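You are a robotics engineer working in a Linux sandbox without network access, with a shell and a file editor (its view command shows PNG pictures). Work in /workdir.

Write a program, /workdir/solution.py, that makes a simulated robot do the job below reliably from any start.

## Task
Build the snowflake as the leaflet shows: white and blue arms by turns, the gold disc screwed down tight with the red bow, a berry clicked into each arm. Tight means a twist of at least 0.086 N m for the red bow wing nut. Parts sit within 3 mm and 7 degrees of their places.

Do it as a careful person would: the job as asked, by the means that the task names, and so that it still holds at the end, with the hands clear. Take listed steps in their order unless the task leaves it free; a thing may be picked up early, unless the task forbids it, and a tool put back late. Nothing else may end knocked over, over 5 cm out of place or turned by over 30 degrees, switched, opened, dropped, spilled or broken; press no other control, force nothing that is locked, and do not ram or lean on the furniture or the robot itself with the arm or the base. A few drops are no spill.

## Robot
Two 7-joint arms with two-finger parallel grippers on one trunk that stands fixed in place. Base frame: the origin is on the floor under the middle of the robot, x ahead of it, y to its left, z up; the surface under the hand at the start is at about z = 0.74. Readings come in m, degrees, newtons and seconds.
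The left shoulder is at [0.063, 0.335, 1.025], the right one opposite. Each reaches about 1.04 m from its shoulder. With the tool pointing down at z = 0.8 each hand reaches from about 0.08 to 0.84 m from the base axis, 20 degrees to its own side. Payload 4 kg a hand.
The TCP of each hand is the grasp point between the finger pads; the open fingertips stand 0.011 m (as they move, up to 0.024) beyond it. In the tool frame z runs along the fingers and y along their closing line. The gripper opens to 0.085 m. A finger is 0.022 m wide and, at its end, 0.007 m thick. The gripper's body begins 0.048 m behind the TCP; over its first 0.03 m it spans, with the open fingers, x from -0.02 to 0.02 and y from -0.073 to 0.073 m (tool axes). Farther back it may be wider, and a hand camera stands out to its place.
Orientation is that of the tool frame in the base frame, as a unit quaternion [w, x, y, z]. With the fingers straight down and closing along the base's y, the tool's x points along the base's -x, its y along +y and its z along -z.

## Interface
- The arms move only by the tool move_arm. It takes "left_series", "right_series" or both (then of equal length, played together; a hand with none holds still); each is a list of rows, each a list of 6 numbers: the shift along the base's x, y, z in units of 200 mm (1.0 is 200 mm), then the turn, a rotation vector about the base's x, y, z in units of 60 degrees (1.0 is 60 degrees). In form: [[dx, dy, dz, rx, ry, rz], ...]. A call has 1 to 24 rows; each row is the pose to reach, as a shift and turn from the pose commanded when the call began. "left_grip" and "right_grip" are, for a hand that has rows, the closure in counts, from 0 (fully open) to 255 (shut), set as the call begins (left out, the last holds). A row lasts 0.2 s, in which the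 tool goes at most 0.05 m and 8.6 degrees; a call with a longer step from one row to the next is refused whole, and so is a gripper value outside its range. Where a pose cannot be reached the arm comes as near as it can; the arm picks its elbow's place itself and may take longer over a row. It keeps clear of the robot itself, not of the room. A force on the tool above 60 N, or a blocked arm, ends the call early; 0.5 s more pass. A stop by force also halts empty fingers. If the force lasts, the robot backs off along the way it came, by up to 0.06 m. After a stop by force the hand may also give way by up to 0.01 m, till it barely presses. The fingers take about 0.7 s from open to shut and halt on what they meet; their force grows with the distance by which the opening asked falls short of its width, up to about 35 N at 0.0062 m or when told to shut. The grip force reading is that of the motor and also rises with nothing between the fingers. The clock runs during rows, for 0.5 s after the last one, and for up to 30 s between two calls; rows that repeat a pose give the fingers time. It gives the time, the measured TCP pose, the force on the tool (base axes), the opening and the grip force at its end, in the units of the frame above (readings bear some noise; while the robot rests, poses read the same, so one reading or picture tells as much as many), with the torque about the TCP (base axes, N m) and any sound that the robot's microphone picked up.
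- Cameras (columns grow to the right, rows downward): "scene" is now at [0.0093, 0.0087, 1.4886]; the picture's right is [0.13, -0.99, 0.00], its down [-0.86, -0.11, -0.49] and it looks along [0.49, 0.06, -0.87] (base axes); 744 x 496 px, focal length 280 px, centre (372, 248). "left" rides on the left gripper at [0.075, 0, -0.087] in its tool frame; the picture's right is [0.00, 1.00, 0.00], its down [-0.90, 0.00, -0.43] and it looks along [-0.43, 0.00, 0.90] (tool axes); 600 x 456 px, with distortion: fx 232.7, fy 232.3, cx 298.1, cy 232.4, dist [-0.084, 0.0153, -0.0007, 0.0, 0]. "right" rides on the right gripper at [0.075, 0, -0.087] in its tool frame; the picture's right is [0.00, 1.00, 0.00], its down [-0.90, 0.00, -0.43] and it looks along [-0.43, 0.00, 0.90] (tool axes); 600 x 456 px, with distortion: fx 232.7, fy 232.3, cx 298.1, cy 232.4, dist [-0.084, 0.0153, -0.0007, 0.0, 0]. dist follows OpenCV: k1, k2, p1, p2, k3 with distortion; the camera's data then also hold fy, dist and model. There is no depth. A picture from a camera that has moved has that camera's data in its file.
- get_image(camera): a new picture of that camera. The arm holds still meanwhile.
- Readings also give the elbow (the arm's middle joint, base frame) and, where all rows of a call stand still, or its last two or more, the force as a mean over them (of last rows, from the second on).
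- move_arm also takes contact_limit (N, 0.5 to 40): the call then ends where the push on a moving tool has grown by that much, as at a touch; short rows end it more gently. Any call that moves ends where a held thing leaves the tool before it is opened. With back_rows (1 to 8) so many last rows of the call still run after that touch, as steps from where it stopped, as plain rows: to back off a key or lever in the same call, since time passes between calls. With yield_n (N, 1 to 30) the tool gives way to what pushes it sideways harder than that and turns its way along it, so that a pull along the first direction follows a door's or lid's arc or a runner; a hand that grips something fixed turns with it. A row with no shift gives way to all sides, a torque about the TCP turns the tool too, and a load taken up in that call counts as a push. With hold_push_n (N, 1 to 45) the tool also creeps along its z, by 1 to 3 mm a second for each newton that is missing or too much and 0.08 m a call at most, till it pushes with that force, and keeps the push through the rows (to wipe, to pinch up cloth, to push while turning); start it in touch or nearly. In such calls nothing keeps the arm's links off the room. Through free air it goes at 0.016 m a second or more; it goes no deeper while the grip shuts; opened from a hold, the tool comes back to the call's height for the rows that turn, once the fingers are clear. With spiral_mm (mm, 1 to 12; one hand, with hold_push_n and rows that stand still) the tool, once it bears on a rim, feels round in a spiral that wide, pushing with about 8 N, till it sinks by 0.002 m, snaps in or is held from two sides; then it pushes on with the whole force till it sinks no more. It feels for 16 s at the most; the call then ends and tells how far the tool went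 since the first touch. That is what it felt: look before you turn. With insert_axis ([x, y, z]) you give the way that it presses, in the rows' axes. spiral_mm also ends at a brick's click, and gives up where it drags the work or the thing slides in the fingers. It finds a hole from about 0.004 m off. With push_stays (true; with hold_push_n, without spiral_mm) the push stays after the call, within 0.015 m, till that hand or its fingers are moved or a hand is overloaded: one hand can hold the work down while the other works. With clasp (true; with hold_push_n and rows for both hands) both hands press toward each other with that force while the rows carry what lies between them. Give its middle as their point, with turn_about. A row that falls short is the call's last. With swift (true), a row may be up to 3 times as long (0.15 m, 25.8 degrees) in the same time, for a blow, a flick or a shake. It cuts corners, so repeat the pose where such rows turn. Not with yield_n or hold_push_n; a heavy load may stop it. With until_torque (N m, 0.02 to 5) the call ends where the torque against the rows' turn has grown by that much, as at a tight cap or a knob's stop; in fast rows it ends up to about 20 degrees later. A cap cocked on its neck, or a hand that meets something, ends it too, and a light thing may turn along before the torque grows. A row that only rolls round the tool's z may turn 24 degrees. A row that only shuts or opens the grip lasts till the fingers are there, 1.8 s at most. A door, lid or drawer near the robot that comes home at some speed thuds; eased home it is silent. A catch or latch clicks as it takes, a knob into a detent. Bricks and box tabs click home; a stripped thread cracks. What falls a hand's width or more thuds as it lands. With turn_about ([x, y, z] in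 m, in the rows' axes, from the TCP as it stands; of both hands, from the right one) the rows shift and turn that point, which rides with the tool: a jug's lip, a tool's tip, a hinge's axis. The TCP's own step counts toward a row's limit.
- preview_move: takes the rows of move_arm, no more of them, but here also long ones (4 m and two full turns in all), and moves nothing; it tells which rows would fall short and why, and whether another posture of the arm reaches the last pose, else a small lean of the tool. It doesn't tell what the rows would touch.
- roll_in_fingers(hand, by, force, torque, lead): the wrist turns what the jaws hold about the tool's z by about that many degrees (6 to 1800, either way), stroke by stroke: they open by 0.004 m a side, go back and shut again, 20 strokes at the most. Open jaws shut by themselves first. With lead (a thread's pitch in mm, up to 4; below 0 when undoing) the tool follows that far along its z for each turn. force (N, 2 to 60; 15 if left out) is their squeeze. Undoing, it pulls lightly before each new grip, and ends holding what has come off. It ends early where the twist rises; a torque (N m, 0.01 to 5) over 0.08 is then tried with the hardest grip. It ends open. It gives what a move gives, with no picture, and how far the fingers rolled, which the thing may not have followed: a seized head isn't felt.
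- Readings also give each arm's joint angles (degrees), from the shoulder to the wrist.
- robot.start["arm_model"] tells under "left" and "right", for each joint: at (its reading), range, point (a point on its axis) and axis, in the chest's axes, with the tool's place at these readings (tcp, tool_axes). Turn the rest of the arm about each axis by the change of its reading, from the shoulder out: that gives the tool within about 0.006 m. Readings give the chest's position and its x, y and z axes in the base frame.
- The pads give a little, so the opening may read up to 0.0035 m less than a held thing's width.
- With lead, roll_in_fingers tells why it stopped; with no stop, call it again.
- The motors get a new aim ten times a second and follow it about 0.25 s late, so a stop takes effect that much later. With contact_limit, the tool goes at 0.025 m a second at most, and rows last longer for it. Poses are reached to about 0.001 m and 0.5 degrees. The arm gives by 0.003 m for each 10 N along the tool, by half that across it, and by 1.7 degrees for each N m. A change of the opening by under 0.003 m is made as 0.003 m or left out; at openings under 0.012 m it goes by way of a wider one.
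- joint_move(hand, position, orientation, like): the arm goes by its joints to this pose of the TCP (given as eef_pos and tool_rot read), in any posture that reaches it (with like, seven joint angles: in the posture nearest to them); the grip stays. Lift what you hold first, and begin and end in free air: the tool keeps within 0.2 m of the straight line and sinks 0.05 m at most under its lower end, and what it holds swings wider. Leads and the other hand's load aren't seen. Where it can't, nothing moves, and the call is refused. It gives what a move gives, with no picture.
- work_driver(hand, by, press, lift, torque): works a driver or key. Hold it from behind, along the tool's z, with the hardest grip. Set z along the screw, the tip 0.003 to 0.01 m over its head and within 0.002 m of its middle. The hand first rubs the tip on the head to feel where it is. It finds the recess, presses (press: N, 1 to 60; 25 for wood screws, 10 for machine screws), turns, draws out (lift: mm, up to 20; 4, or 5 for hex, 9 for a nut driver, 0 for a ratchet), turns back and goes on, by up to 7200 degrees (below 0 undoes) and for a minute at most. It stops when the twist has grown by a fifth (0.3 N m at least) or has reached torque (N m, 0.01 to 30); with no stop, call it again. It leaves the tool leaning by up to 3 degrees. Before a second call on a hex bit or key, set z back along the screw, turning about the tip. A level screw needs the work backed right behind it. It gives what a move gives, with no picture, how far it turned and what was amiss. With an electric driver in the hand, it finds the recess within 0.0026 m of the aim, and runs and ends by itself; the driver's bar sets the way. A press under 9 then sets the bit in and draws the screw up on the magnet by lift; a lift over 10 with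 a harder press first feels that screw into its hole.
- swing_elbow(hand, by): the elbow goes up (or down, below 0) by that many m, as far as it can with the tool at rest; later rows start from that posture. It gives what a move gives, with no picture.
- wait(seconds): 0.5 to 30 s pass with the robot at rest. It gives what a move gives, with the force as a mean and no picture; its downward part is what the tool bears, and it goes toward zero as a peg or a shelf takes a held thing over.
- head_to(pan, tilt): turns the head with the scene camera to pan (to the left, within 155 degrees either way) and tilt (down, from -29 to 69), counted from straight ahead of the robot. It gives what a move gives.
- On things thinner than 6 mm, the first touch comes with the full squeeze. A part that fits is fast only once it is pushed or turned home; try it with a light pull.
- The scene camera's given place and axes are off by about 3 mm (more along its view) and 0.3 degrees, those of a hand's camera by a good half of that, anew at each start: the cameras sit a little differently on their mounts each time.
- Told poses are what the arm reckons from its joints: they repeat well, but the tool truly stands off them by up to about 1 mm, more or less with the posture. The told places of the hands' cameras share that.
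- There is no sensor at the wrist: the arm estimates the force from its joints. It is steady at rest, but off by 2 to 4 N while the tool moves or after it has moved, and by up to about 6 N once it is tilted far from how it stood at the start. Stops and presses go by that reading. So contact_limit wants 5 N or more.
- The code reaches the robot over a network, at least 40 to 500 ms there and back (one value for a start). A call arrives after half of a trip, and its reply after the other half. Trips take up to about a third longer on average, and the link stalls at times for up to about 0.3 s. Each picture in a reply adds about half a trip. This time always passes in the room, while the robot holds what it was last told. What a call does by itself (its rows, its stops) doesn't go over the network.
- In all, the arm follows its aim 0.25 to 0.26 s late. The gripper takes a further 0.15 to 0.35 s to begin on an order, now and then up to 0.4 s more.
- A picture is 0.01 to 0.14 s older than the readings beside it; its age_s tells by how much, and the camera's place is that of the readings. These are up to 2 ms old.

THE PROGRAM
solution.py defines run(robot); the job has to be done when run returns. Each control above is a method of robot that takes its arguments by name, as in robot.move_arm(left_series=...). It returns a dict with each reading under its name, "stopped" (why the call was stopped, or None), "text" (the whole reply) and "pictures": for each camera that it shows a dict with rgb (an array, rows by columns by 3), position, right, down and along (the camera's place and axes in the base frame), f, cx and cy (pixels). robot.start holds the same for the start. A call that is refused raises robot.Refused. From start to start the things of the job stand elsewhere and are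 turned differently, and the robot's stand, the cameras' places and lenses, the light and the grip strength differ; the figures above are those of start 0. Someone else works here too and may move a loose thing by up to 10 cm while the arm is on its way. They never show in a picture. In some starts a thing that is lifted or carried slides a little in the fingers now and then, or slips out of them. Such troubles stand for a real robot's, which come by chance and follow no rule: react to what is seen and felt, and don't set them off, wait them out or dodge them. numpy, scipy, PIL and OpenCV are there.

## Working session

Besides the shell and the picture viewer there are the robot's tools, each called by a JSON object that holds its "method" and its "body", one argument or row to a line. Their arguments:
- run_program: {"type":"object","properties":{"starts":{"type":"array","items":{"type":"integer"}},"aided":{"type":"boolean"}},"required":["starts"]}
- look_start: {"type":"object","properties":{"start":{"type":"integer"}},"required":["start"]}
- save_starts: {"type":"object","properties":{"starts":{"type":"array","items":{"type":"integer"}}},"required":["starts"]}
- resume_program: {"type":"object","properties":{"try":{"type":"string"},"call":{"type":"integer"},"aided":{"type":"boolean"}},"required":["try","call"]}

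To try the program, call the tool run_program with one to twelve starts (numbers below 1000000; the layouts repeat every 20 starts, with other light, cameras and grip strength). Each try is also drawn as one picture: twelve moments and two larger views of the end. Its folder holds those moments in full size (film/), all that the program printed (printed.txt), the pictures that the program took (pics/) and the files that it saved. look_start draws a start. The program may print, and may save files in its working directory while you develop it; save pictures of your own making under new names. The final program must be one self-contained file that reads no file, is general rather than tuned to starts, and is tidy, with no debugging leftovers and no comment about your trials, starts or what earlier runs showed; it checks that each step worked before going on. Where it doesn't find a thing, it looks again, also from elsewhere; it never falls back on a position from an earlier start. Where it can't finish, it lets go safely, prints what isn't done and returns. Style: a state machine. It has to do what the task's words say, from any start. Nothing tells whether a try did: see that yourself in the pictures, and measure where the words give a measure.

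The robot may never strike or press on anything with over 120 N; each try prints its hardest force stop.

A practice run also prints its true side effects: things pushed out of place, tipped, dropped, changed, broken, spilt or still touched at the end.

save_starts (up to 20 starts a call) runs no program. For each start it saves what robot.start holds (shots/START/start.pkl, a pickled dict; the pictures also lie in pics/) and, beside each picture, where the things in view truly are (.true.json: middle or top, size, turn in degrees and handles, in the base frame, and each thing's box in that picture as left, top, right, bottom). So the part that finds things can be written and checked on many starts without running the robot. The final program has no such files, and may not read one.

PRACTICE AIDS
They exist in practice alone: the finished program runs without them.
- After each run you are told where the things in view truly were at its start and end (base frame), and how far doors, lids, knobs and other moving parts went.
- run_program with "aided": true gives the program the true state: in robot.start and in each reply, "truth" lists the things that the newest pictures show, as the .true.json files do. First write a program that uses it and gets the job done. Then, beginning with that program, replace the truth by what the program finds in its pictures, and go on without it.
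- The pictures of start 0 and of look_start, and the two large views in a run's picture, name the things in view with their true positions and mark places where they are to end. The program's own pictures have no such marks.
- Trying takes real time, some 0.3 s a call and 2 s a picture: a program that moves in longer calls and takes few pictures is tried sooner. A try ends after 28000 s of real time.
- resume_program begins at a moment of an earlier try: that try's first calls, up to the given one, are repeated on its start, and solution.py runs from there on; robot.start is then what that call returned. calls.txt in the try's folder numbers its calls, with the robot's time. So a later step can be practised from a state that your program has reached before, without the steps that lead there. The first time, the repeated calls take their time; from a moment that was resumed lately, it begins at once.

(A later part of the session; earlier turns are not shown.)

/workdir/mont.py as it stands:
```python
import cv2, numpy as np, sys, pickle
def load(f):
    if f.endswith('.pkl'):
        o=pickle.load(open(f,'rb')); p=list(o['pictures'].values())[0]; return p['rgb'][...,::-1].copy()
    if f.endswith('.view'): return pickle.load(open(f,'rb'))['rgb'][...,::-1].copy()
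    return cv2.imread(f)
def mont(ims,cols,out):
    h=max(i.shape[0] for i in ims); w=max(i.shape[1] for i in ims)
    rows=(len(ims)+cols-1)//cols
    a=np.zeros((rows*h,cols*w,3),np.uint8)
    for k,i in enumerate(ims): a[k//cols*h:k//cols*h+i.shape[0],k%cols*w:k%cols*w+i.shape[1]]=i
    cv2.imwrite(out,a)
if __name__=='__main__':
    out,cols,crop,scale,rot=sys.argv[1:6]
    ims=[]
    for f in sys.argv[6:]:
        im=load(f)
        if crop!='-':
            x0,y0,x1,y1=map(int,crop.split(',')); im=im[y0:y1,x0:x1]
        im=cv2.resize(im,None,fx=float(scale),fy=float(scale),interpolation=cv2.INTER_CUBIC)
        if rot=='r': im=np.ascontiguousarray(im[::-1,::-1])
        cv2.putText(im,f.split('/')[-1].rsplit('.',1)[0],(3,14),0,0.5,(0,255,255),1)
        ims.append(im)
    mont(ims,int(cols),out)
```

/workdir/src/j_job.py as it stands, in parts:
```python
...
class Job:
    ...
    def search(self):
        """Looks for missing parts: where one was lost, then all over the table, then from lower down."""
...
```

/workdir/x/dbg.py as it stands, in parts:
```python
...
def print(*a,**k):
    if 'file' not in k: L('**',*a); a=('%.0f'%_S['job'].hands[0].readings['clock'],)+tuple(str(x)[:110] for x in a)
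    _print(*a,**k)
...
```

```bash
cd /workdir && cat > x/offs2.py <<'E'
import glob,re,sys,numpy as np
np.set_printoptions(precision=1,suppress=True,linewidth=200)
out=[]
for pat in sys.argv[1:]:
  for d in sorted(glob.glob(f'/workdir/runs/{pat}*')):
    state=''; hub=None; rec={}; hand=''
    for l in open(d+'/log.txt'):
        l=l.replace('[ ','[')
        m=re.match(r'\s*\S+ ([A-Z]+) call',l)
        if m: state=m[1]
        m=re.search(r"seat \('disc', 0\) \[(.*?)\] ypr\[(.*?)\]",l)
        if m and hub is None: hub=np.array([*map(float,m[1].split())][:2])
        m=re.search(r"look \d+ call \d+ (\w+) .* ypr\[(.*?)\]",l)
        if m: hand=m[1]; tilt=abs(float(m[2].split()[1]))
        m=re.search(r"seat \('berry', (\d)\) \[(.*?)\]",l)
        if m:
            k=int(m[1]); p=np.array([*map(float,m[2].split())][:2])-hub; a=np.radians(60*k)
            y=-np.sin(a)*p[0]+np.cos(a)*p[1]
            r=rec.setdefault(k,{})
            if state=='PLACE' and 'pushed' not in r: r['before']=y; r['tilt']=tilt; cur=k
            elif state=='PLACE': r['after']=y
            elif state=='FASTEN' and 'pressed' not in r: r['after']=y; cur=k
            elif state=='FASTEN': r['end']=y
            elif state=='INSPECT': r['insp']=y
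        if ' push ' in l: rec[cur]['pushed' if state=='PLACE' else 'pressed']=1
    for k,r in rec.items(): out.append([r.get(n,np.nan) for n in ('tilt','before','after','end','insp')])
A=np.array(out)
for name,S in (('upright',A[A[:,0]<10]),('tilted',A[A[:,0]>=10])):
    print(name,len(S),'mean',np.nanmean(S,0),'sd',np.nanstd(S,0),'d(after-before)',np.nanstd(S[:,2]-S[:,1]).round(2),'d(end-after)',np.nanstd(S[:,3]-S[:,2]).round(2),'max',np.nanmax(abs(S),0))
E
python3 -W ignore x/offs2.py 028 033
```

```text
upright 36 mean [ 0.7 -1.3 -1.5  nan -1.6] sd [0.5 1.1 1.2 nan 1.2] d(after-before) 0.55 d(end-after) nan max [2.1 4.7 4.9 nan 4.1]
tilted 102 mean [17.9 -0.8 -0.7 -0.7 -0.7] sd [0.7 1.2 1.2 1.1 1.2] d(after-before) 0.72 d(end-after) 0.18 max [19.4  4.8  4.9  4.7  3.5]
```

```bash
cd /workdir; ls; wc -l src/*; cat src/g_plan.py
```

```text
__pycache__
build.sh
dev.py
lg.sh
meas.py
mont.py
o.png
old
pics
py
runs
shots
sm.sh
solution.py
src
start0
sub.py
v
vis.py
x
   169 src/a_base.py
   121 src/b_view.py
   306 src/c_shape.py
   253 src/d_find.py
   253 src/e_hand.py
   182 src/f_bench.py
   276 src/g_plan.py
    64 src/h_pilot.py
   269 src/i_skills.py
   279 src/j_job.py
  2172 total
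# ---------------------------------------------------------------- choosing hand, grasp and place

@dataclass
class Grasp:
    tool: np.ndarray
    opening: float
    squeezes: tuple         # the openings to ask for, one after the other
    widths: tuple           # the least and the most that the opening reads with the thing held
    cost: float = 0.0
    builds: bool = False    # the thing can be built in with this grasp
    true: bool = True       # the thing keeps its attitude as the fingers close
    reserve: float = 0.0    # by how much the hand may stay higher, where it has no room
    span: float = 0.0       # the width of a foam part before the fingers squash it


def holding(point, orientation, in_tool):
    """The pose of that orientation which has a point at the place in_tool, given in mm."""
    return placed(orientation, point - orientation[:3, :3] @ in_tool * MM)


def arm_grasps(pose):
    """Lightly across the ends of the long branches; else across the tail or the short branches."""
    for yaw, cost in ((0, 0.0), (180, 1.0)):
        for lean, high in ((0, 6), (0, 9), (0, 12), (0, 15), (-14, 8), (14, 8)):
            tool = holding(apply(pose, [0, 0, (high - 20) * MM]), pose @ pointing_down(yaw, lean), [0, 0, 20])
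            for opening in (57, 53):
                extra = abs(lean) / 10 + (high - 6) / 4 + (57 - opening) / 4
                yield Grasp(tool, opening * MM, (48 * MM, 45 * MM), (38 * MM, 49 * MM), cost + extra, True,
                            span=ARM_SPAN)
    for yaw, (x, span), high in product((0, 180), ((-24 * MM, 16 * MM), (31 * MM, 37 * MM)), (8, 14)):
        tool = pose @ shift(x, 0, high * MM) @ pointing_down(yaw)
        yield Grasp(tool, span + 9 * MM, (span - 9 * MM,), (span - 8.5 * MM, span + 2 * MM), 3 + high / 10, span=span)


def disc_grasps(pose):
    for yaw in range(0, 360, 20):
        for lean in (0, -12, 12):
            tool = holding(apply(pose, [0, 0, (9 + abs(lean) / 10) * MM]), pose @ pointing_down(yaw, lean), [0, 0, 20])
            yield Grasp(tool, 42 * MM, (26 * MM,), (27 * MM, 33 * MM), abs(lean) / 8, True)


def bow_grasps(pose):
    """By the wings' ends, from above or from a side to turn it over; else across the knot."""
    middle = apply(pose, [0, 0, BOW_HEIGHT / 2])
    by_wings = dict(opening=53 * MM, squeezes=(39 * MM,), widths=(40.3 * MM, 44.5 * MM))
    level = turn("z", heading(pose[:3, 0]))
    level = turn_onto(level[:3, 0], pose[:3, 0]) @ level
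    if tilt_of(pose) < 40:
        for yaw in (90, -90):
            for depth in (19.3, 21.3):
                tool = holding(middle, pose @ pointing_down(yaw), [0, 0, depth])
                yield Grasp(tool, cost=(depth - 19.3) / 2, builds=True, **by_wings)
    for yaw, lean in product((90, -90), (-25, 0, 25, 40, 50)):
        tool = holding(middle, level @ pointing_down(yaw, lean), [-0.11 * lean, 0, 19.3])
        yield Grasp(tool, cost=1.0, reserve=7 * MM, **by_wings)
    for yaw, lean, offset in product((0, 180), (0, -15, 15), (0, -6, 6)):
        tool = holding(middle, (pose if tilt_of(pose) < 40 else level) @ pointing_down(yaw, lean), [offset, 0, 20.5])
        yield Grasp(tool, 23 * MM, (10 * MM,), (11.3 * MM, 17 * MM), 2 + abs(lean) / 10 + abs(offset) / 8)


def berry_grasps(pose):
    """By the ball: along the stem if it stands or lies dipped; else from above, to lay it down anew."""
    ball = pose[:3, 3]
    by_ball = dict(opening=24 * MM, squeezes=(12 * MM,), widths=(13.8 * MM, 18 * MM))
    if tilt_of(pose) < 30:
        for yaw in range(0, 360, 20):
            for lean in (0, -18, 18):
                tool = holding(ball, pointing_down(yaw, lean), [-0.3 * lean, 0, 19.5 + abs(lean) / 25])
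                yield Grasp(tool, cost=abs(lean) / 15, builds=True, **by_ball)
        return
    azimuth = heading(-pose[:3, 2])
    if tilt_of(pose) < 90 - RESTING_DIP / 2:
        yield Grasp(holding(ball, pointing_down(azimuth + 180, 55), [-5.8, 0, 20.2]), builds=True, **by_ball)
    for yaw, way in ((azimuth + 180, 1), (azimuth, -1)):
        for offset in (3, 0, -4, -7):
            for lean in (0, -15, 15):
                tool = holding(ball, pointing_down(yaw, lean), [way * offset, 0, 20])
                yield Grasp(tool, cost=(1 - way) / 4 + (3 - offset) / 8 + abs(lean) / 10, reserve=7 * MM, **by_ball)
    for yaw in range(0, 360, 15):
        orientation = pointing_down(yaw)
        across = np.vstack([apply(pose, piece) - ball for piece in BERRY.pieces]) @ orientation[:3, 1] / MM
        for offset, lean in ((0, 0), (-4, 0), (4, 0), (-7, 0), (7, 0), (3, -20), (-3, 20)):
            tool = holding(ball, orientation @ turn("y", lean), [offset, -(across.max() + across.min()) / 2, 19])
            cost = 3 + abs(offset) / 5 + abs(lean) / 20
            opening = (np.ptp(across) + 8) * MM
            yield Grasp(tool, opening, (12 * MM,), (13.5 * MM, 29 * MM), cost, true=False, reserve=6 * MM)


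GRASPS = {"white": arm_grasps, "blue": arm_grasps, "disc": disc_grasps, "bow": bow_grasps, "berry": berry_grasps}


def places_of(bench, kind):
    """The poses in which a kind of part may be built in, each with its key. Only an arm's turn matters."""
    yaws = [0] if kind in SLOTS else range(0, 360, 20)
    return [(home @ turn("z", yaw), key) for key, home in bench.homes(kind).items() for yaw in yaws]


def lies_in(thing, bench, key):
    """Whether a loose thing lies where a part, or the fingers that bring it, have to go."""
    points = np.vstack(thing.pieces)
    if key[0] == "arm":
        x, y, _ = apply(inverse(bench.slot(key[1])), points).T
        return bool(np.any((x > -50 * MM) & (x < 56 * MM) & (abs(y) < np.where(x < 20 * MM, 46 * MM, 27 * MM))))
    middle = apply(bench.slot(key[1]), [ARM_HOLE, 0, 0]) if key[0] == "berry" else bench.hub[:3, 3]
    near = np.hypot(*(points - middle)[:, :2].T) < (25 if key[0] == "berry" else 42) * MM
    return bool(np.any(near & (points[:, 2] > bench.hub[2, 3] + 3 * MM)))


def attitudes(thing, true):
    """How a thing may be laid down, if its grasp holds it true: (pose at release, pose at rest, cost)."""
    if thing.kind in SLOTS:
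        return [(shift(z=ARM_THICK),) * 2 + (0.0,)]
    if thing.kind == "disc":
        return [(np.eye(4),) * 2 + (0.0,)]
    if thing.kind == "bow":
        def rolled(angle):
            height = BOW_HEIGHT / 2 * (1 + 0.4 * abs(np.sin(np.radians(angle * 2))))
            return shift(z=height) @ turn("x", angle) @ shift(z=-BOW_HEIGHT / 2)

        return [(rolled(rest + short), rolled(rest), abs(short) / 10)
                for rest in (0, 90, -90) for short in (0, 15, -15)]
    ball = [0, 0, BALL_RADIUS + 0.5 * MM]
    dip = min(90 - tilt_of(thing.pose), RESTING_DIP)
    options = [(lying(ball, 0, dip), lying(ball, 0, 0), 0.0)]
    return options + [(lying(ball, 0, RESTING_DIP + 2), lying(ball, 0, RESTING_DIP), 0.0)] * true


@dataclass
class Plan:
    cost: float
    thing: Thing = None
    hand: Hand = None
    grasp: Grasp = None
    place: np.ndarray = None        # the thing's pose at release
    key: tuple = None               # its place in the snowflake; None if it is only laid down


NO_PLAN = Plan(np.inf)


def cheapest(plans):
    return min(plans, key=lambda plan: plan.cost, default=NO_PLAN)


class Planner:
    """Weighs the ways to move one thing, by the arms' postures and the room that the hands have."""
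    CLEAR = 0.5 * MM
    DROPS = {"white": 1 * MM, "blue": 1 * MM, "disc": 1 * MM, "bow": 6 * MM, "berry": 4.5 * MM}
    SPOTS_X = np.arange(-0.09, 0.125, 0.035)        # where a thing may be laid down, seen from the hub
    SPOTS_Y = (0.165, 0.2, 0.235, 0.27, 0.305, 0.44, 0.48)

    def __init__(self, bench, hands, thing):
        self.bench, self.hands, self.thing = bench, hands, thing
        self.reliefs = [bench.relief(margin * MM, thing) for margin in (1.5, 3.0, 5.5)]
        self.unrest = thing.troubles + max(0, thing.layings - 2)
        self.chance = np.random.default_rng(self.unrest)
        self.home_strains = {}

    def whim(self):
        """A cost by chance, so that what has not worked is tried in another way."""
        return self.unrest * self.chance.random()

    def crowding(self, tool, grasp, drop=0.0):
        """The cost of the room that the hand lacks, and by how much it has to stay higher."""
        cloud = apply(tool, hand_cloud(grasp.opening, np.mean(grasp.widths)))
        rooms = np.array([relief.room(cloud) for relief in self.reliefs])
        higher = max(0.0, self.CLEAR - rooms[0])
        if higher > drop:
            return np.inf, 0.0
        return 1.2 * np.sum(rooms + higher < self.CLEAR / 2) + higher / (2 * MM), higher

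    def picks(self, builds):
        """The possible picks as plans without a place, the cheapest first."""
        plans = []
        for grasp in GRASPS[self.thing.kind](self.thing.pose):
            if grasp.builds or not builds:
                crowding, higher = self.crowding(grasp.tool, grasp, grasp.reserve)
                grasp.tool = shift(z=higher) @ grasp.tool
                cost = grasp.cost + crowding + (higher / (2 * MM)) ** 3 + 2 * self.whim()
                for hand in self.hands if np.isfinite(cost) else ():
                    way = 3 * np.linalg.norm((grasp.tool - hand.aim)[:3, 3])
                    swing = np.linalg.norm(turn_between(grasp.tool, hand.aim)) / 300
                    again = 2 * sum(old.hand is hand and close_to(old.grasp.tool, grasp.tool, 12 * MM, 10)
                                    for old in self.bench.failed)
                    plans.append(Plan(cost + way + swing + again + hand.strain(grasp.tool), self.thing, hand, grasp))
        return sorted((plan for plan in plans if np.isfinite(plan.cost)), key=lambda plan: plan.cost)

    def placing(self, pick, options):
        """Completes a pick with the best of the options, each a (cost, pose, key)."""
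        from_thing = inverse(self.thing.pose) @ pick.grasp.tool
        best = NO_PLAN
        for cost, pose, key in options:
            if pick.cost + cost >= best.cost:
                continue
            cost += pick.cost + pick.hand.strain(pose @ from_thing)
            if cost < best.cost:
                crowding, higher = self.crowding(pose @ from_thing, pick.grasp, self.DROPS[self.thing.kind])
                place = pose if key else shift(z=higher) @ pose
                best = cheapest([best, Plan(cost + crowding, self.thing, pick.hand, pick.grasp, place, key)])
        return best

    def building(self, picks=None):
        """The best way to build the thing in at once."""
        bench, kind = self.bench, self.thing.kind
        taken = {key for key in bench.homes(kind) for thing in bench.loose
                 if thing is not self.thing and lies_in(thing, bench, key)}
        options = [(0.0, pose, key) for pose, key in places_of(bench, kind) if key not in taken]
        best = NO_PLAN
        for pick in picks or self.picks(builds=True):
            if pick.cost < best.cost:
                best = cheapest([best, self.placing(pick, options)])
        return best

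    def laying(self, picks=None):
        """The best way to lay the thing down in the clear, so that it can be built in from there."""
        best, options = NO_PLAN, {}
        for pick in picks or self.picks(builds=False):
            true = pick.grasp.true
            if true not in options:
                options[true] = self.clear_places(true)
            if options[true] and pick.cost + options[true][0][0] < best.cost:
                best = cheapest([best, self.placing(pick, options[true])])
        return best

    def clear_places(self, true):
        """The options for laying the thing down, the cheapest first."""
        bench, kind = self.bench, self.thing.kind
        wide = bench.relief(22 * MM, self.thing)
        options = []
        for x, y, side in product(self.SPOTS_X, self.SPOTS_Y, (1, -1)):
            spot = apply(bench.board, [x, y * side, 0])
            spot[2] = bench.levels(spot, 0.0)[0]
            for yaw, (release, rest, cost) in product(range(0, 360, 30), attitudes(self.thing, true)):
                there = Thing(kind, flat(*spot, yaw) @ rest)
                points = apply(there.pose, CLOUDS[kind])
                from_hub = np.hypot(*(points - bench.hub[:3, 3]).T[:2]).min()
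                if np.all(abs(wide.at(points) - spot[2]) < MM) and from_hub > 0.135:
                    cost += 3 * apart(spot, self.thing.position) + (y > 0.4) + self.onward(there) + self.whim()
                    options.append((cost, flat(*spot, yaw) @ release, None))
        return sorted(options, key=lambda option: option[0])

    def onward(self, thing):
        """Roughly what it would cost to build a thing in from where it lies."""
        best = 12 + 20 * apart(thing.position, self.bench.hub[:3, 3])
        grasps = (grasp for grasp in GRASPS[thing.kind](thing.pose) if grasp.cost <= 1)
        for index, grasp in enumerate(takewhile(lambda grasp: grasp.builds, grasps)):
            for hand in self.hands:
                if (hand, index) not in self.home_strains:
                    from_thing = inverse(thing.pose) @ grasp.tool
                    self.home_strains[hand, index] = min(
                        hand.strain(pose @ from_thing) for pose, _ in places_of(self.bench, thing.kind))
                cost = grasp.cost + self.home_strains[hand, index]
                if cost < best:
                    cost += hand.strain(grasp.tool)
                    best = min(best, cost + self.crowding(grasp.tool, grasp)[0]) if cost < best else best
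        return best


def next_move(bench, hands, kind, things):
    """What to do next to get one of these things of a kind built in."""
    planners = [Planner(bench, hands, thing) for thing in things]
    best = cheapest(planner.building() for planner in planners)
    patience = 3 * best.thing.layings if best.thing else 0
    if best.cost < 7 + patience:
        return best
    in_the_way = min(([thing for thing in bench.loose if lies_in(thing, bench, key) and [thing] != things]
                      for key in bench.homes(kind)), key=len)
    if in_the_way:
        planners = [Planner(bench, hands, thing) for thing in in_the_way]
    for planner in sorted(planners, key=lambda planner: cheapest(planner.picks(builds=False)).cost):
        plan = planner.laying()
        if np.isfinite(plan.cost):
            return plan if plan.cost + 2 + patience < best.cost else best
    return best
```

```bash
cd /workdir; cat src/j_job.py; cat dev.py
```

```text
# ---------------------------------------------------------------- the job

State = Enum("State", "LOCATE CALIBRATE SEARCH CHOOSE APPROACH PICK PLACE FASTEN INSPECT RECOVER FINISH DONE")


class Job:
    """The state machine. Each state is the method of its name, which returns the next state."""
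    MOST_SETBACKS = 40
    MOST_STEPS = 600

    def __init__(self, robot):
        self.robot = robot
        readings = dict(robot.start)
        self.hands = [Hand(robot, name, readings) for name in ("left", "right")]
        self.pilot = Pilot(self.hands)
        self.bench = self.skills = None
        self.hand = self.hands[0]       # the one at work
        self.plan = NO_PLAN
        self.looks = 0                  # close looks at the thing that is to be picked
        self.lost_at = None
        self.given_up = []              # the kinds that a whole search did not turn up
        self.astray = []                # the built-in parts that the last look did not show in their places
        self.calibrated = self.inspected = False

    def run(self):
        state, setbacks = State.LOCATE, 0
        for step in range(self.MOST_STEPS + 5):
            try:
                state = getattr(self, state.name.lower())()
            except (Setback, self.robot.Refused) as setback:
                print(f"{state.name.lower()}: {setback}")
                setbacks += 1
                state = State.DONE if state is State.FINISH else State.RECOVER
            if state is State.DONE:
                break
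            if setbacks >= self.MOST_SETBACKS or step >= self.MOST_STEPS:
                state = State.FINISH
        self.report()

    def locate(self):
        """Parks the hands and finds the board and the leaflet with the head's camera."""
        for hand in sorted(self.hands, key=lambda hand: -hand.pose[1, 3] * hand.side):
            self.pilot.park(hand)
        found = leaflet = None
        for pan, tilt in ((0, 52), (0, 42), (0, 62), (-20, 52), (20, 52)):
            self.hand.call("head_to", pan=pan, tilt=tilt)
            view = View(self.robot.get_image(camera="scene")["pictures"]["scene"])
            found = find_board(view) or found
            leaflet = find_leaflet(view, found[0]) if found else None
            if leaflet is not None:
                break
        if found is None:
            print("The work board with the hub is not to be seen.")
            return State.FINISH
        self.bench = self.pilot.bench = Bench(*found, leaflet)
        self.skills = Skills(self.bench, self.pilot)
        return State.CALIBRATE

    def calibrate(self):
        """Each hand looks at the hub from three sides. That tells where the hub and the camera truly are."""
        bench, hubs = self.bench, []
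        for self.hand in self.hands:
            hand, rows, sights, yaws = self.hand, [], [], []
            for yaw in (-80, 0, 80, 40, -40):
                over = bench.hub[:3, 3] + UP * 64 * MM
                self.pilot.go(hand, placed(pointing_down(hand.easy_yaw(over) + yaw), over), 0.085)
                view = hand.look()
                starts = [bench.hub @ shift(x * MM, y * MM) for x, y in product(range(-10, 11, 5), repeat=2)]
                hub = best_fit([view], HUB, starts, (4, 4, 3, 0.5, 0.5, 3))
                if hub.good(0.6, 0.5):
                    rows.append(np.c_[np.eye(3)[:, :2], view.tool[:3, :3]])
                    sights.append(hub.pose[:3, 3] - UP * bench.hub[2, 3])
                    yaws.append(heading(hub.pose[:3, 0]))
                if len(rows) == 3:
                    break
            if len(rows) < 2:
                raise Setback(f"the {hand.name} hand's camera does not find the hub")
            solution = np.linalg.lstsq(np.vstack(rows), np.concatenate(sights), rcond=None)[0]
            hand.mount_error += solution[2:]
            bench.hub = flat(*solution[:2], bench.hub[2, 3], np.mean(yaws))
            hubs.append(solution[:2])
            self.survey(hand)
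        bench.board = placed(bench.hub, [*np.mean(hubs, 0), bench.board[2, 3]])
        self.calibrated = True
        return State.CHOOSE

    def survey(self, hand):
        """Looks over the hand's half of the table from high up."""
        self.bench.board = placed(self.bench.hub, self.bench.hub[:3, 3] - UP * HUB_TOP)
        for x, y in ((-0.09, 0.12), (0.0, 0.33)):
            self.look_from(hand, placed(pointing_down(180, 10), apply(self.bench.board, [x, y * hand.side, 0.27])))

    def look_from(self, hand, pose):
        self.hand = hand
        self.pilot.go(hand, pose, 0.085)
        view = hand.look()
        self.bench.observe(view)
        return view

    def look_at(self, point, height, yaws=(0, -70, 70, -130, 130)):
        """Looks at a place from above, with whichever hand and from whichever side is the easiest."""
        relief, views = self.bench.relief(Pilot.MARGIN), []
        for hand, (rank, yaw), back in product(self.hands, enumerate(yaws), (0.0, 0.05, 0.1)):
            pose = placed(pointing_down(hand.easy_yaw(point) + yaw), [point[0] - back, point[1], TABLE_Z + height])
            if relief.room(apply(pose, hand_cloud(0.085))) > Pilot.MARGIN:
                views.append((hand.strain(pose) + rank + 20 * back + 2 * apart(point, hand.aim[:3, 3]), hand, pose))
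        cost, hand, pose = min(views, key=lambda view: view[0], default=(np.inf, None, None))
        return self.look_from(hand, pose) if np.isfinite(cost) else None

    def examine(self, thing, view):
        """Adds a second picture of a thing to one just taken, with the hand rolled to a side."""
        hand, relief = self.hand, self.bench.relief(Pilot.MARGIN)
        asides = [hand.aim @ turn("z", angle) for angle in (55, -55)]
        asides = [pose for pose in asides if relief.room(apply(pose, hand_cloud(hand.gap))) > Pilot.MARGIN]
        for pose in sorted(asides, key=lambda pose: hand.strain(pose) + hand.path_strain(line(hand.aim, pose))):
            if self.pilot.fly(hand, pose, None):
                return self.bench.revise(thing, [view, hand.look()])

    def search(self):
        """Looks for missing parts: where one was lost, then all over the table, then from lower down."""
        bench = self.bench
        looks = [] if self.lost_at is None else [partial(self.look_at, self.lost_at, 0.15)]
        looks += [partial(self.survey, hand) for hand in sorted(self.hands, key=lambda hand: hand is not self.hand)]
        for yaws in ((0, -70, 70), (-90, 90)):
            looks += [partial(self.look_at, apply(bench.board, [x, y, 0]), 0.16, yaws)
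                      for y in (-0.54, -0.36, -0.18, 0, 0.18, 0.36, 0.54) for x in (-0.06, 0.14)]
        for look in looks:
            look()
            if set(bench.missing()) <= set(self.given_up):
                break
        self.lost_at, self.given_up = None, bench.missing()
        return State.CHOOSE

    def next_kind(self):
        """The kind of part that comes next in the leaflet."""
        return next((kind for kind in COUNTS if self.bench.wanted(kind)), None)

    def to_fasten(self):
        """The key of a bow or berry that is in its place but not yet fast."""
        return next((key for key, thing in self.bench.built.items()
                     if thing.kind in FASTENED and not thing.fast and thing.troubles < 5), None)

    def choose(self):
        bench, kind = self.bench, self.next_kind()
        if not set(bench.missing()) <= set(self.given_up):
            return State.SEARCH
        if self.to_fasten():
            return State.FASTEN
        if kind is None or not bench.of_kind(kind):
            return State.FINISH if self.inspected else State.INSPECT
        self.plan, self.looks = next_move(bench, self.hands, kind, bench.of_kind(kind)), 0
        if self.plan.thing:
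            return State.APPROACH
        thing = min(bench.of_kind(kind), key=lambda thing: thing.troubles)
        view = self.look_at(thing.position, 0.085, np.roll((0, -70, 70, -130, 130), -thing.troubles))
        if view and thing in bench.loose:
            self.examine(thing, view)
        thing.troubles += 1
        if thing.troubles > 2:
            raise Setback(f"there is no way to take the {NAMES[kind]}")
        return State.CHOOSE

    def approach(self):
        """Hovers over the thing, looks at it closely and plans anew, till the plan stays much as it is."""
        old, self.hand, kind = self.plan, self.plan.hand, self.next_kind()
        self.pilot.go(old.hand, shift(z=HOVER) @ old.grasp.tool, old.grasp.opening)
        view = old.hand.look()
        if old.thing not in self.bench.observe(view):
            self.lost_at = old.thing.position
            if old.thing in self.bench.loose:
                self.bench.loose.remove(old.thing)
            return State.CHOOSE
        self.examine(old.thing, view)
        things = [old.thing] if old.thing.kind == kind else self.bench.of_kind(kind)
        self.plan, self.looks = next_move(self.bench, self.hands, kind, things), self.looks + 1
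        if self.plan.thing is None or self.looks > 6:
            raise Setback(f"there is no way to take the {NAMES[old.thing.kind]}")
        same = self.plan.hand is old.hand and close_to(self.plan.grasp.tool, old.grasp.tool, 25 * MM, 85)
        return State.PICK if self.plan.thing is old.thing and (same or self.looks >= 3) else State.APPROACH

    def pick(self):
        self.hand, self.lost_at = self.plan.hand, self.plan.thing.position
        self.skills.pick(self.plan)
        return State.PLACE

    def place(self):
        plan = self.plan
        self.lost_at, self.inspected = plan.place[:3, 3], False
        if plan.key is None:
            self.skills.lay(self.hand, plan.place)
        else:
            getattr(self.skills, f"build_{plan.key[0]}")(self.hand, plan.key, plan.place)
        self.plan = NO_PLAN
        return State.CHOOSE

    def fasten(self):
        key = self.to_fasten()
        thing = self.bench.built[key]
        thing.troubles += 1

        def effort(hand):
            over = placed(pointing_down(hand.easy_yaw(thing.position)), thing.position + UP * 30 * MM)
            return hand.strain(over) + 3 * apart(hand.aim[:3, 3], thing.position)

        self.hand, self.inspected = min(self.hands, key=effort), False
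        getattr(self.skills, f"fasten_{thing.kind}")(self.hand, key)
        return State.CHOOSE

    def inspect(self):
        """Looks at the snowflake once more, from several sides. A berry that is gone is looked for again."""
        bench = self.bench
        self.inspected, self.astray = True, list(bench.built)
        for yaws in ((0, -70, 70), (-110, -70), (110, 70)):
            view = self.astray and self.look_at(bench.hub[:3, 3], 0.13, yaws)
            for key in list(self.astray) if view else ():
                pose, seat = self.skills.sight(view, bench.built[key].kind, key)
                if pose is not None and close_to(pose, seat, 3 * MM, 7 if key[0] == "arm" else 360):
                    self.astray.remove(key)
        for key in [key for key in self.astray if key[0] == "berry"]:
            self.astray.remove(key)
            del bench.built[key]
        return State.CHOOSE

    def recover(self):
        """Gets the hand clear. A part that it still holds is tried again, or else laid down."""
        hand, plan = self.hand, self.plan
        hand.ease_off()
        hand.aim = hand.pose
        if hand.load is None and hand.aim[2, 3] < Pilot.FLOOR + 30 * MM:
            hand.grip(plan.grasp.opening if plan.grasp else 53 * MM)
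        hand.rise(max(0.0, Pilot.FLOOR + HOVER - hand.aim[2, 3]))
        if not self.calibrated:
            return State.CALIBRATE if self.bench else State.LOCATE
        if plan.thing:
            plan.thing.troubles += 1
            self.bench.failed.append(plan)
        view, held = hand.look(), None
        try:
            held = hand.load and held_thing(hand, view)
        except Setback:
            self.lost_at, hand.load = hand.pose[:3, 3], None
        self.bench.observe(view, held)
        if held is None:
            self.plan = NO_PLAN
            return State.CHOOSE
        thing = hand.load.thing
        thing.pose = held.pose
        hand.load.misses += 1
        pick = Plan(0.0, thing, hand, replace(hand.load.grasp, tool=view.tool))
        planner = Planner(self.bench, [hand], thing)
        building = planner.building([pick]) if plan.key and hand.load.misses % 3 else NO_PLAN
        self.plan = building if building.thing else planner.laying([pick])
        if self.plan.thing is None:
            self.plan = plan
        return State.PLACE

    def finish(self):
        """Lets go of what is held, low over the table, and parks the hands."""
        for hand in self.hands:
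            if hand.load:
                hand.sink(hand.pose[2, 3] - TABLE_Z, 6)
                self.skills.release(hand)
        for hand in sorted(self.hands, key=lambda hand: hand is not self.hand):
            self.pilot.park(hand)
        return State.DONE

    def report(self):
        built = self.bench.built if self.bench else {}
        kinds = [thing.kind for thing in built.values()]
        undone = [f"{count - kinds.count(kind)} x {NAMES[kind]} not built in"
                  for kind, count in COUNTS.items() if kinds.count(kind) < count]
        undone += [f"a {NAMES[thing.kind]} is not fast" for thing in built.values()
                   if thing.kind in FASTENED and not thing.fast]
        undone += [f"a {NAMES[built[key].kind]} is out of place" for key in self.astray if key in built]
        print("Not done: " + "; ".join(undone) + "." if undone else "The snowflake is built.")


def run(robot):
    Job(robot).run()
import glob, pickle, json, time
exec(''.join(open(f).read() for f in sorted(glob.glob('/workdir/src/[a-y]_*.py'))))
from mont import mont
np.set_printoptions(precision=4, suppress=True, linewidth=170)
NOM=np.eye(4); NOM[:3,:3]=Rotation.from_matrix(np.array([[0,1,0],[-0.9026,0,-0.4305],[-0.4305,0,0.9026]]).T).as_matrix(); NOM[:3,3]=[0.075,0,-0.087]
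def pview(p,gap=0.085,hand=True): return View(p,NOM if hand else None,gap)
def pk(f,gap=0.085):
    o=pickle.load(open(f,'rb')); return pview(list(o['pictures'].values())[0],gap)
def png(f,gap=0.085):
    p=json.load(open(f[:-4]+'.json')); p['rgb']=cv2.imread(f)[...,::-1]; return pview(p,gap,'scene' not in f)
def desc(P): return '%s rv%s'%((P[:3,3]*1000).round(2),Rotation.from_matrix(P[:3,:3]).as_euler('ZYX',degrees=True).round(2))
def overlay(v,items,scale=4,size=None,mask=False,centre=None):
    pts=[]
    for shape,pose in items:
        for e in shape.edges(apply(inverse(pose),v.eye)): pts.append(v.project(apply(pose,e.points)))
    allp=np.vstack(pts) if pts else np.array([centre]); c=(allp.min(0)+allp.max(0))/2 if centre is None else np.array(centre)
    size=size or int((allp.max(0)-allp.min(0)).max()+20)
    x0,y0=np.round(c-size/2).astype(int)
    M=np.array([[scale,0,-x0*scale],[0,scale,-y0*scale]],float)
    rgb=v.rgb.copy()
    if mask: rgb[v.fingers>0,0]+=70
    im=cv2.warpAffine(rgb.clip(0,255).astype(np.uint8)[...,::-1],M,(int(size*scale),int(size*scale)),flags=cv2.INTER_CUBIC)
    for p in (allp if pts else []): cv2.circle(im,tuple(np.round((p-[x0,y0])*scale*16).astype(int)),12,(0,255,0),-1,cv2.LINE_AA,4)
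    return im
def vw(f):
    v=View.__new__(View); v.__dict__=pickle.load(open(f,'rb')); v.rgb=v.rgb.astype(np.float32); return v
NOMASK=np.zeros((456,600),np.uint8)
def run_dir(n): return [d for d in sorted(glob.glob(f'/workdir/runs/0[12][09]_start{n}')) if glob.glob(d+'/right_c2.view')][-1]
def truth(n):
    out=[]
    for f in glob.glob(f'/workdir/shots/{n%20}/pics/*.true.json'):
        t=json.load(open(f))
        for x in t['things']:
            if not any(o['name']==x['name'] and np.allclose(o['centre'],x['centre']) for o in out): out.append(x)
    return out
def calibrated(n):
    d=run_dir(n); hub=[x for x in truth(n) if 'hub' in x['name']][0]['centre']; out={}
    for h in ('left','right'):
        vs=[vw(f'{d}/{h}_c{i}.view') for i in range(3)]
        fs=[best_fit([v],HUB,[flat(hub[0]+a,hub[1]+b,.766) for a in (-.003,.003) for b in (-.003,.003)],(4,4,3,.5,.5,3)) for v in vs]
        A=np.vstack([np.c_[np.eye(3)[:,:2],v.tool[:3,:3]] for v in vs]); y=np.concatenate([f.pose[:3,3]-[0,0,.766] for f in fs])
        s=np.linalg.lstsq(A,y,rcond=None)[0]
        for k in ('s0','s1','c0','c1','c2'):
            v=vw(f'{d}/{h}_{k}.view'); v.eye=v.eye-v.tool[:3,:3]@s[2:]; v.pose[:3,3]=v.eye; out[h[0]+k]=v
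    return out,hub
KIND={'white snowflake arm':'white','blue snowflake arm':'blue','gold cover disc':'disc','red berry peg':'berry','red bow wing nut':'bow'}
def middle(t):
    return apply(t.pose,{'white':[.0021,0,-.009],'blue':[.0021,0,-.009],'disc':[0,0,.007],'bow':[0,0,.007],'berry':[0,0,-.0057]}[t.kind])
def compare(things,tr,tol=.003):
    out=[]; left=list(things)
    for x in tr:
        k=KIND.get(x['name'])
        if not k: continue
        c=[t for t in left if t.kind==k and apart(middle(t),x['centre'])<.025]
        if not c: out.append(f"MISS {k} {x['centre']}"); continue
        t=min(c,key=lambda t:apart(middle(t),x['centre'])); left.remove(t)
        e=middle(t)-x['centre']; dt=tilt_of(t.pose)-x['tilt']
        if np.linalg.norm(e)>tol or abs(dt)>8: out.append(f"{k} {x['centre']} err {(e*1000).round(1)} tilt {tilt_of(t.pose):.0f}/{x['tilt']}")
    return out+[f'EXTRA {t.kind} {t.position}' for t in left]
def true_bench(n):
    tr=truth(n); hub=[x for x in tr if 'hub' in x['name']][0]['centre']
    B=Bench(flat(*hub[:2],.749),flat(*hub[:2],.766),flat(hub[0]+.29,hub[1],.74))
    for x in tr:
        k=KIND.get(x['name'])
        if not k: continue
        c=np.array(x['centre'])
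        if k in SLOTS: P=flat(*c,x['yaw']+90)@shift(-.0021,0,.009)
        elif k=='disc': P=flat(*c)@shift(z=-.007)
        elif k=='bow': P=flat(*c,x['yaw'])@turn('x',90 if x['tilt']>60 else 0)@shift(z=-.007)
        elif x['tilt']<10: P=shift(*c)@shift(z=.0057)
        else: P=lying(c,BAZ(x['yaw']),90-x['tilt'])@shift(z=.0057)
        B.loose.append(Thing(k,P,.2))
    return B
BAZ=lambda y:y
def views(run):
    d=glob.glob(f'/workdir/runs/{run}*')[0]; ds=pickle.load(open(d+'/views.pkl','rb'))
    fs=[f for f in sorted(glob.glob(d+'/pics/*.png'),key=lambda f:int(f.split('/')[-1].split('_')[0])) if 'scene' not in f and '/000_' not in f]
    assert len(fs)==len(ds),(len(fs),len(ds))
    class Lazy:
        def __len__(s): return len(ds)
        def __getitem__(s,i):
            v=View.__new__(View); v.__dict__=dict(ds[i]); v.rgb=cv2.imread(fs[i])[...,::-1].astype(np.float32); v.channels={}; v.file=fs[i]
            v.fingers=v.cover([apply(v.tool,p) for p in finger_pieces(v.gap)]); return v
    return Lazy()
def show(ims,name='o.png',cols=3):
    ims=[(i.rgb[...,::-1].astype(np.uint8) if hasattr(i,'rgb') else i) for i in ims]
    H=max(i.shape[0] for i in ims); W=max(i.shape[1] for i in ims); rows=-(-len(ims)//cols)
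    o=np.zeros((rows*H,min(cols,len(ims))*W,3),np.uint8)
    for k,i in enumerate(ims): o[k//cols*H:k//cols*H+i.shape[0],k%cols*W:k%cols*W+i.shape[1]]=i
    cv2.imwrite('/workdir/'+name,o)
def bench_of(run):
    d=glob.glob(f'/workdir/runs/{run}*')[0]
    try: board,l=pickle.load(open(d+'/bench.pkl','rb')); l=None if l is None else board@l
    except FileNotFoundError:
        v=png(sorted(glob.glob(d+'/pics/*scene.png'))[1]); board,_=find_board(v); l=find_leaflet(v,board)
    return Bench(board,board@shift(z=HUB_TOP),l)
def seen(B,v): B.loose=[]; return ' '.join(f"{t.kind[:3]}{(t.position*1e3).round().astype(int).tolist()}t{tilt_of(t.pose):.0f}" for t in B.observe(v))
```

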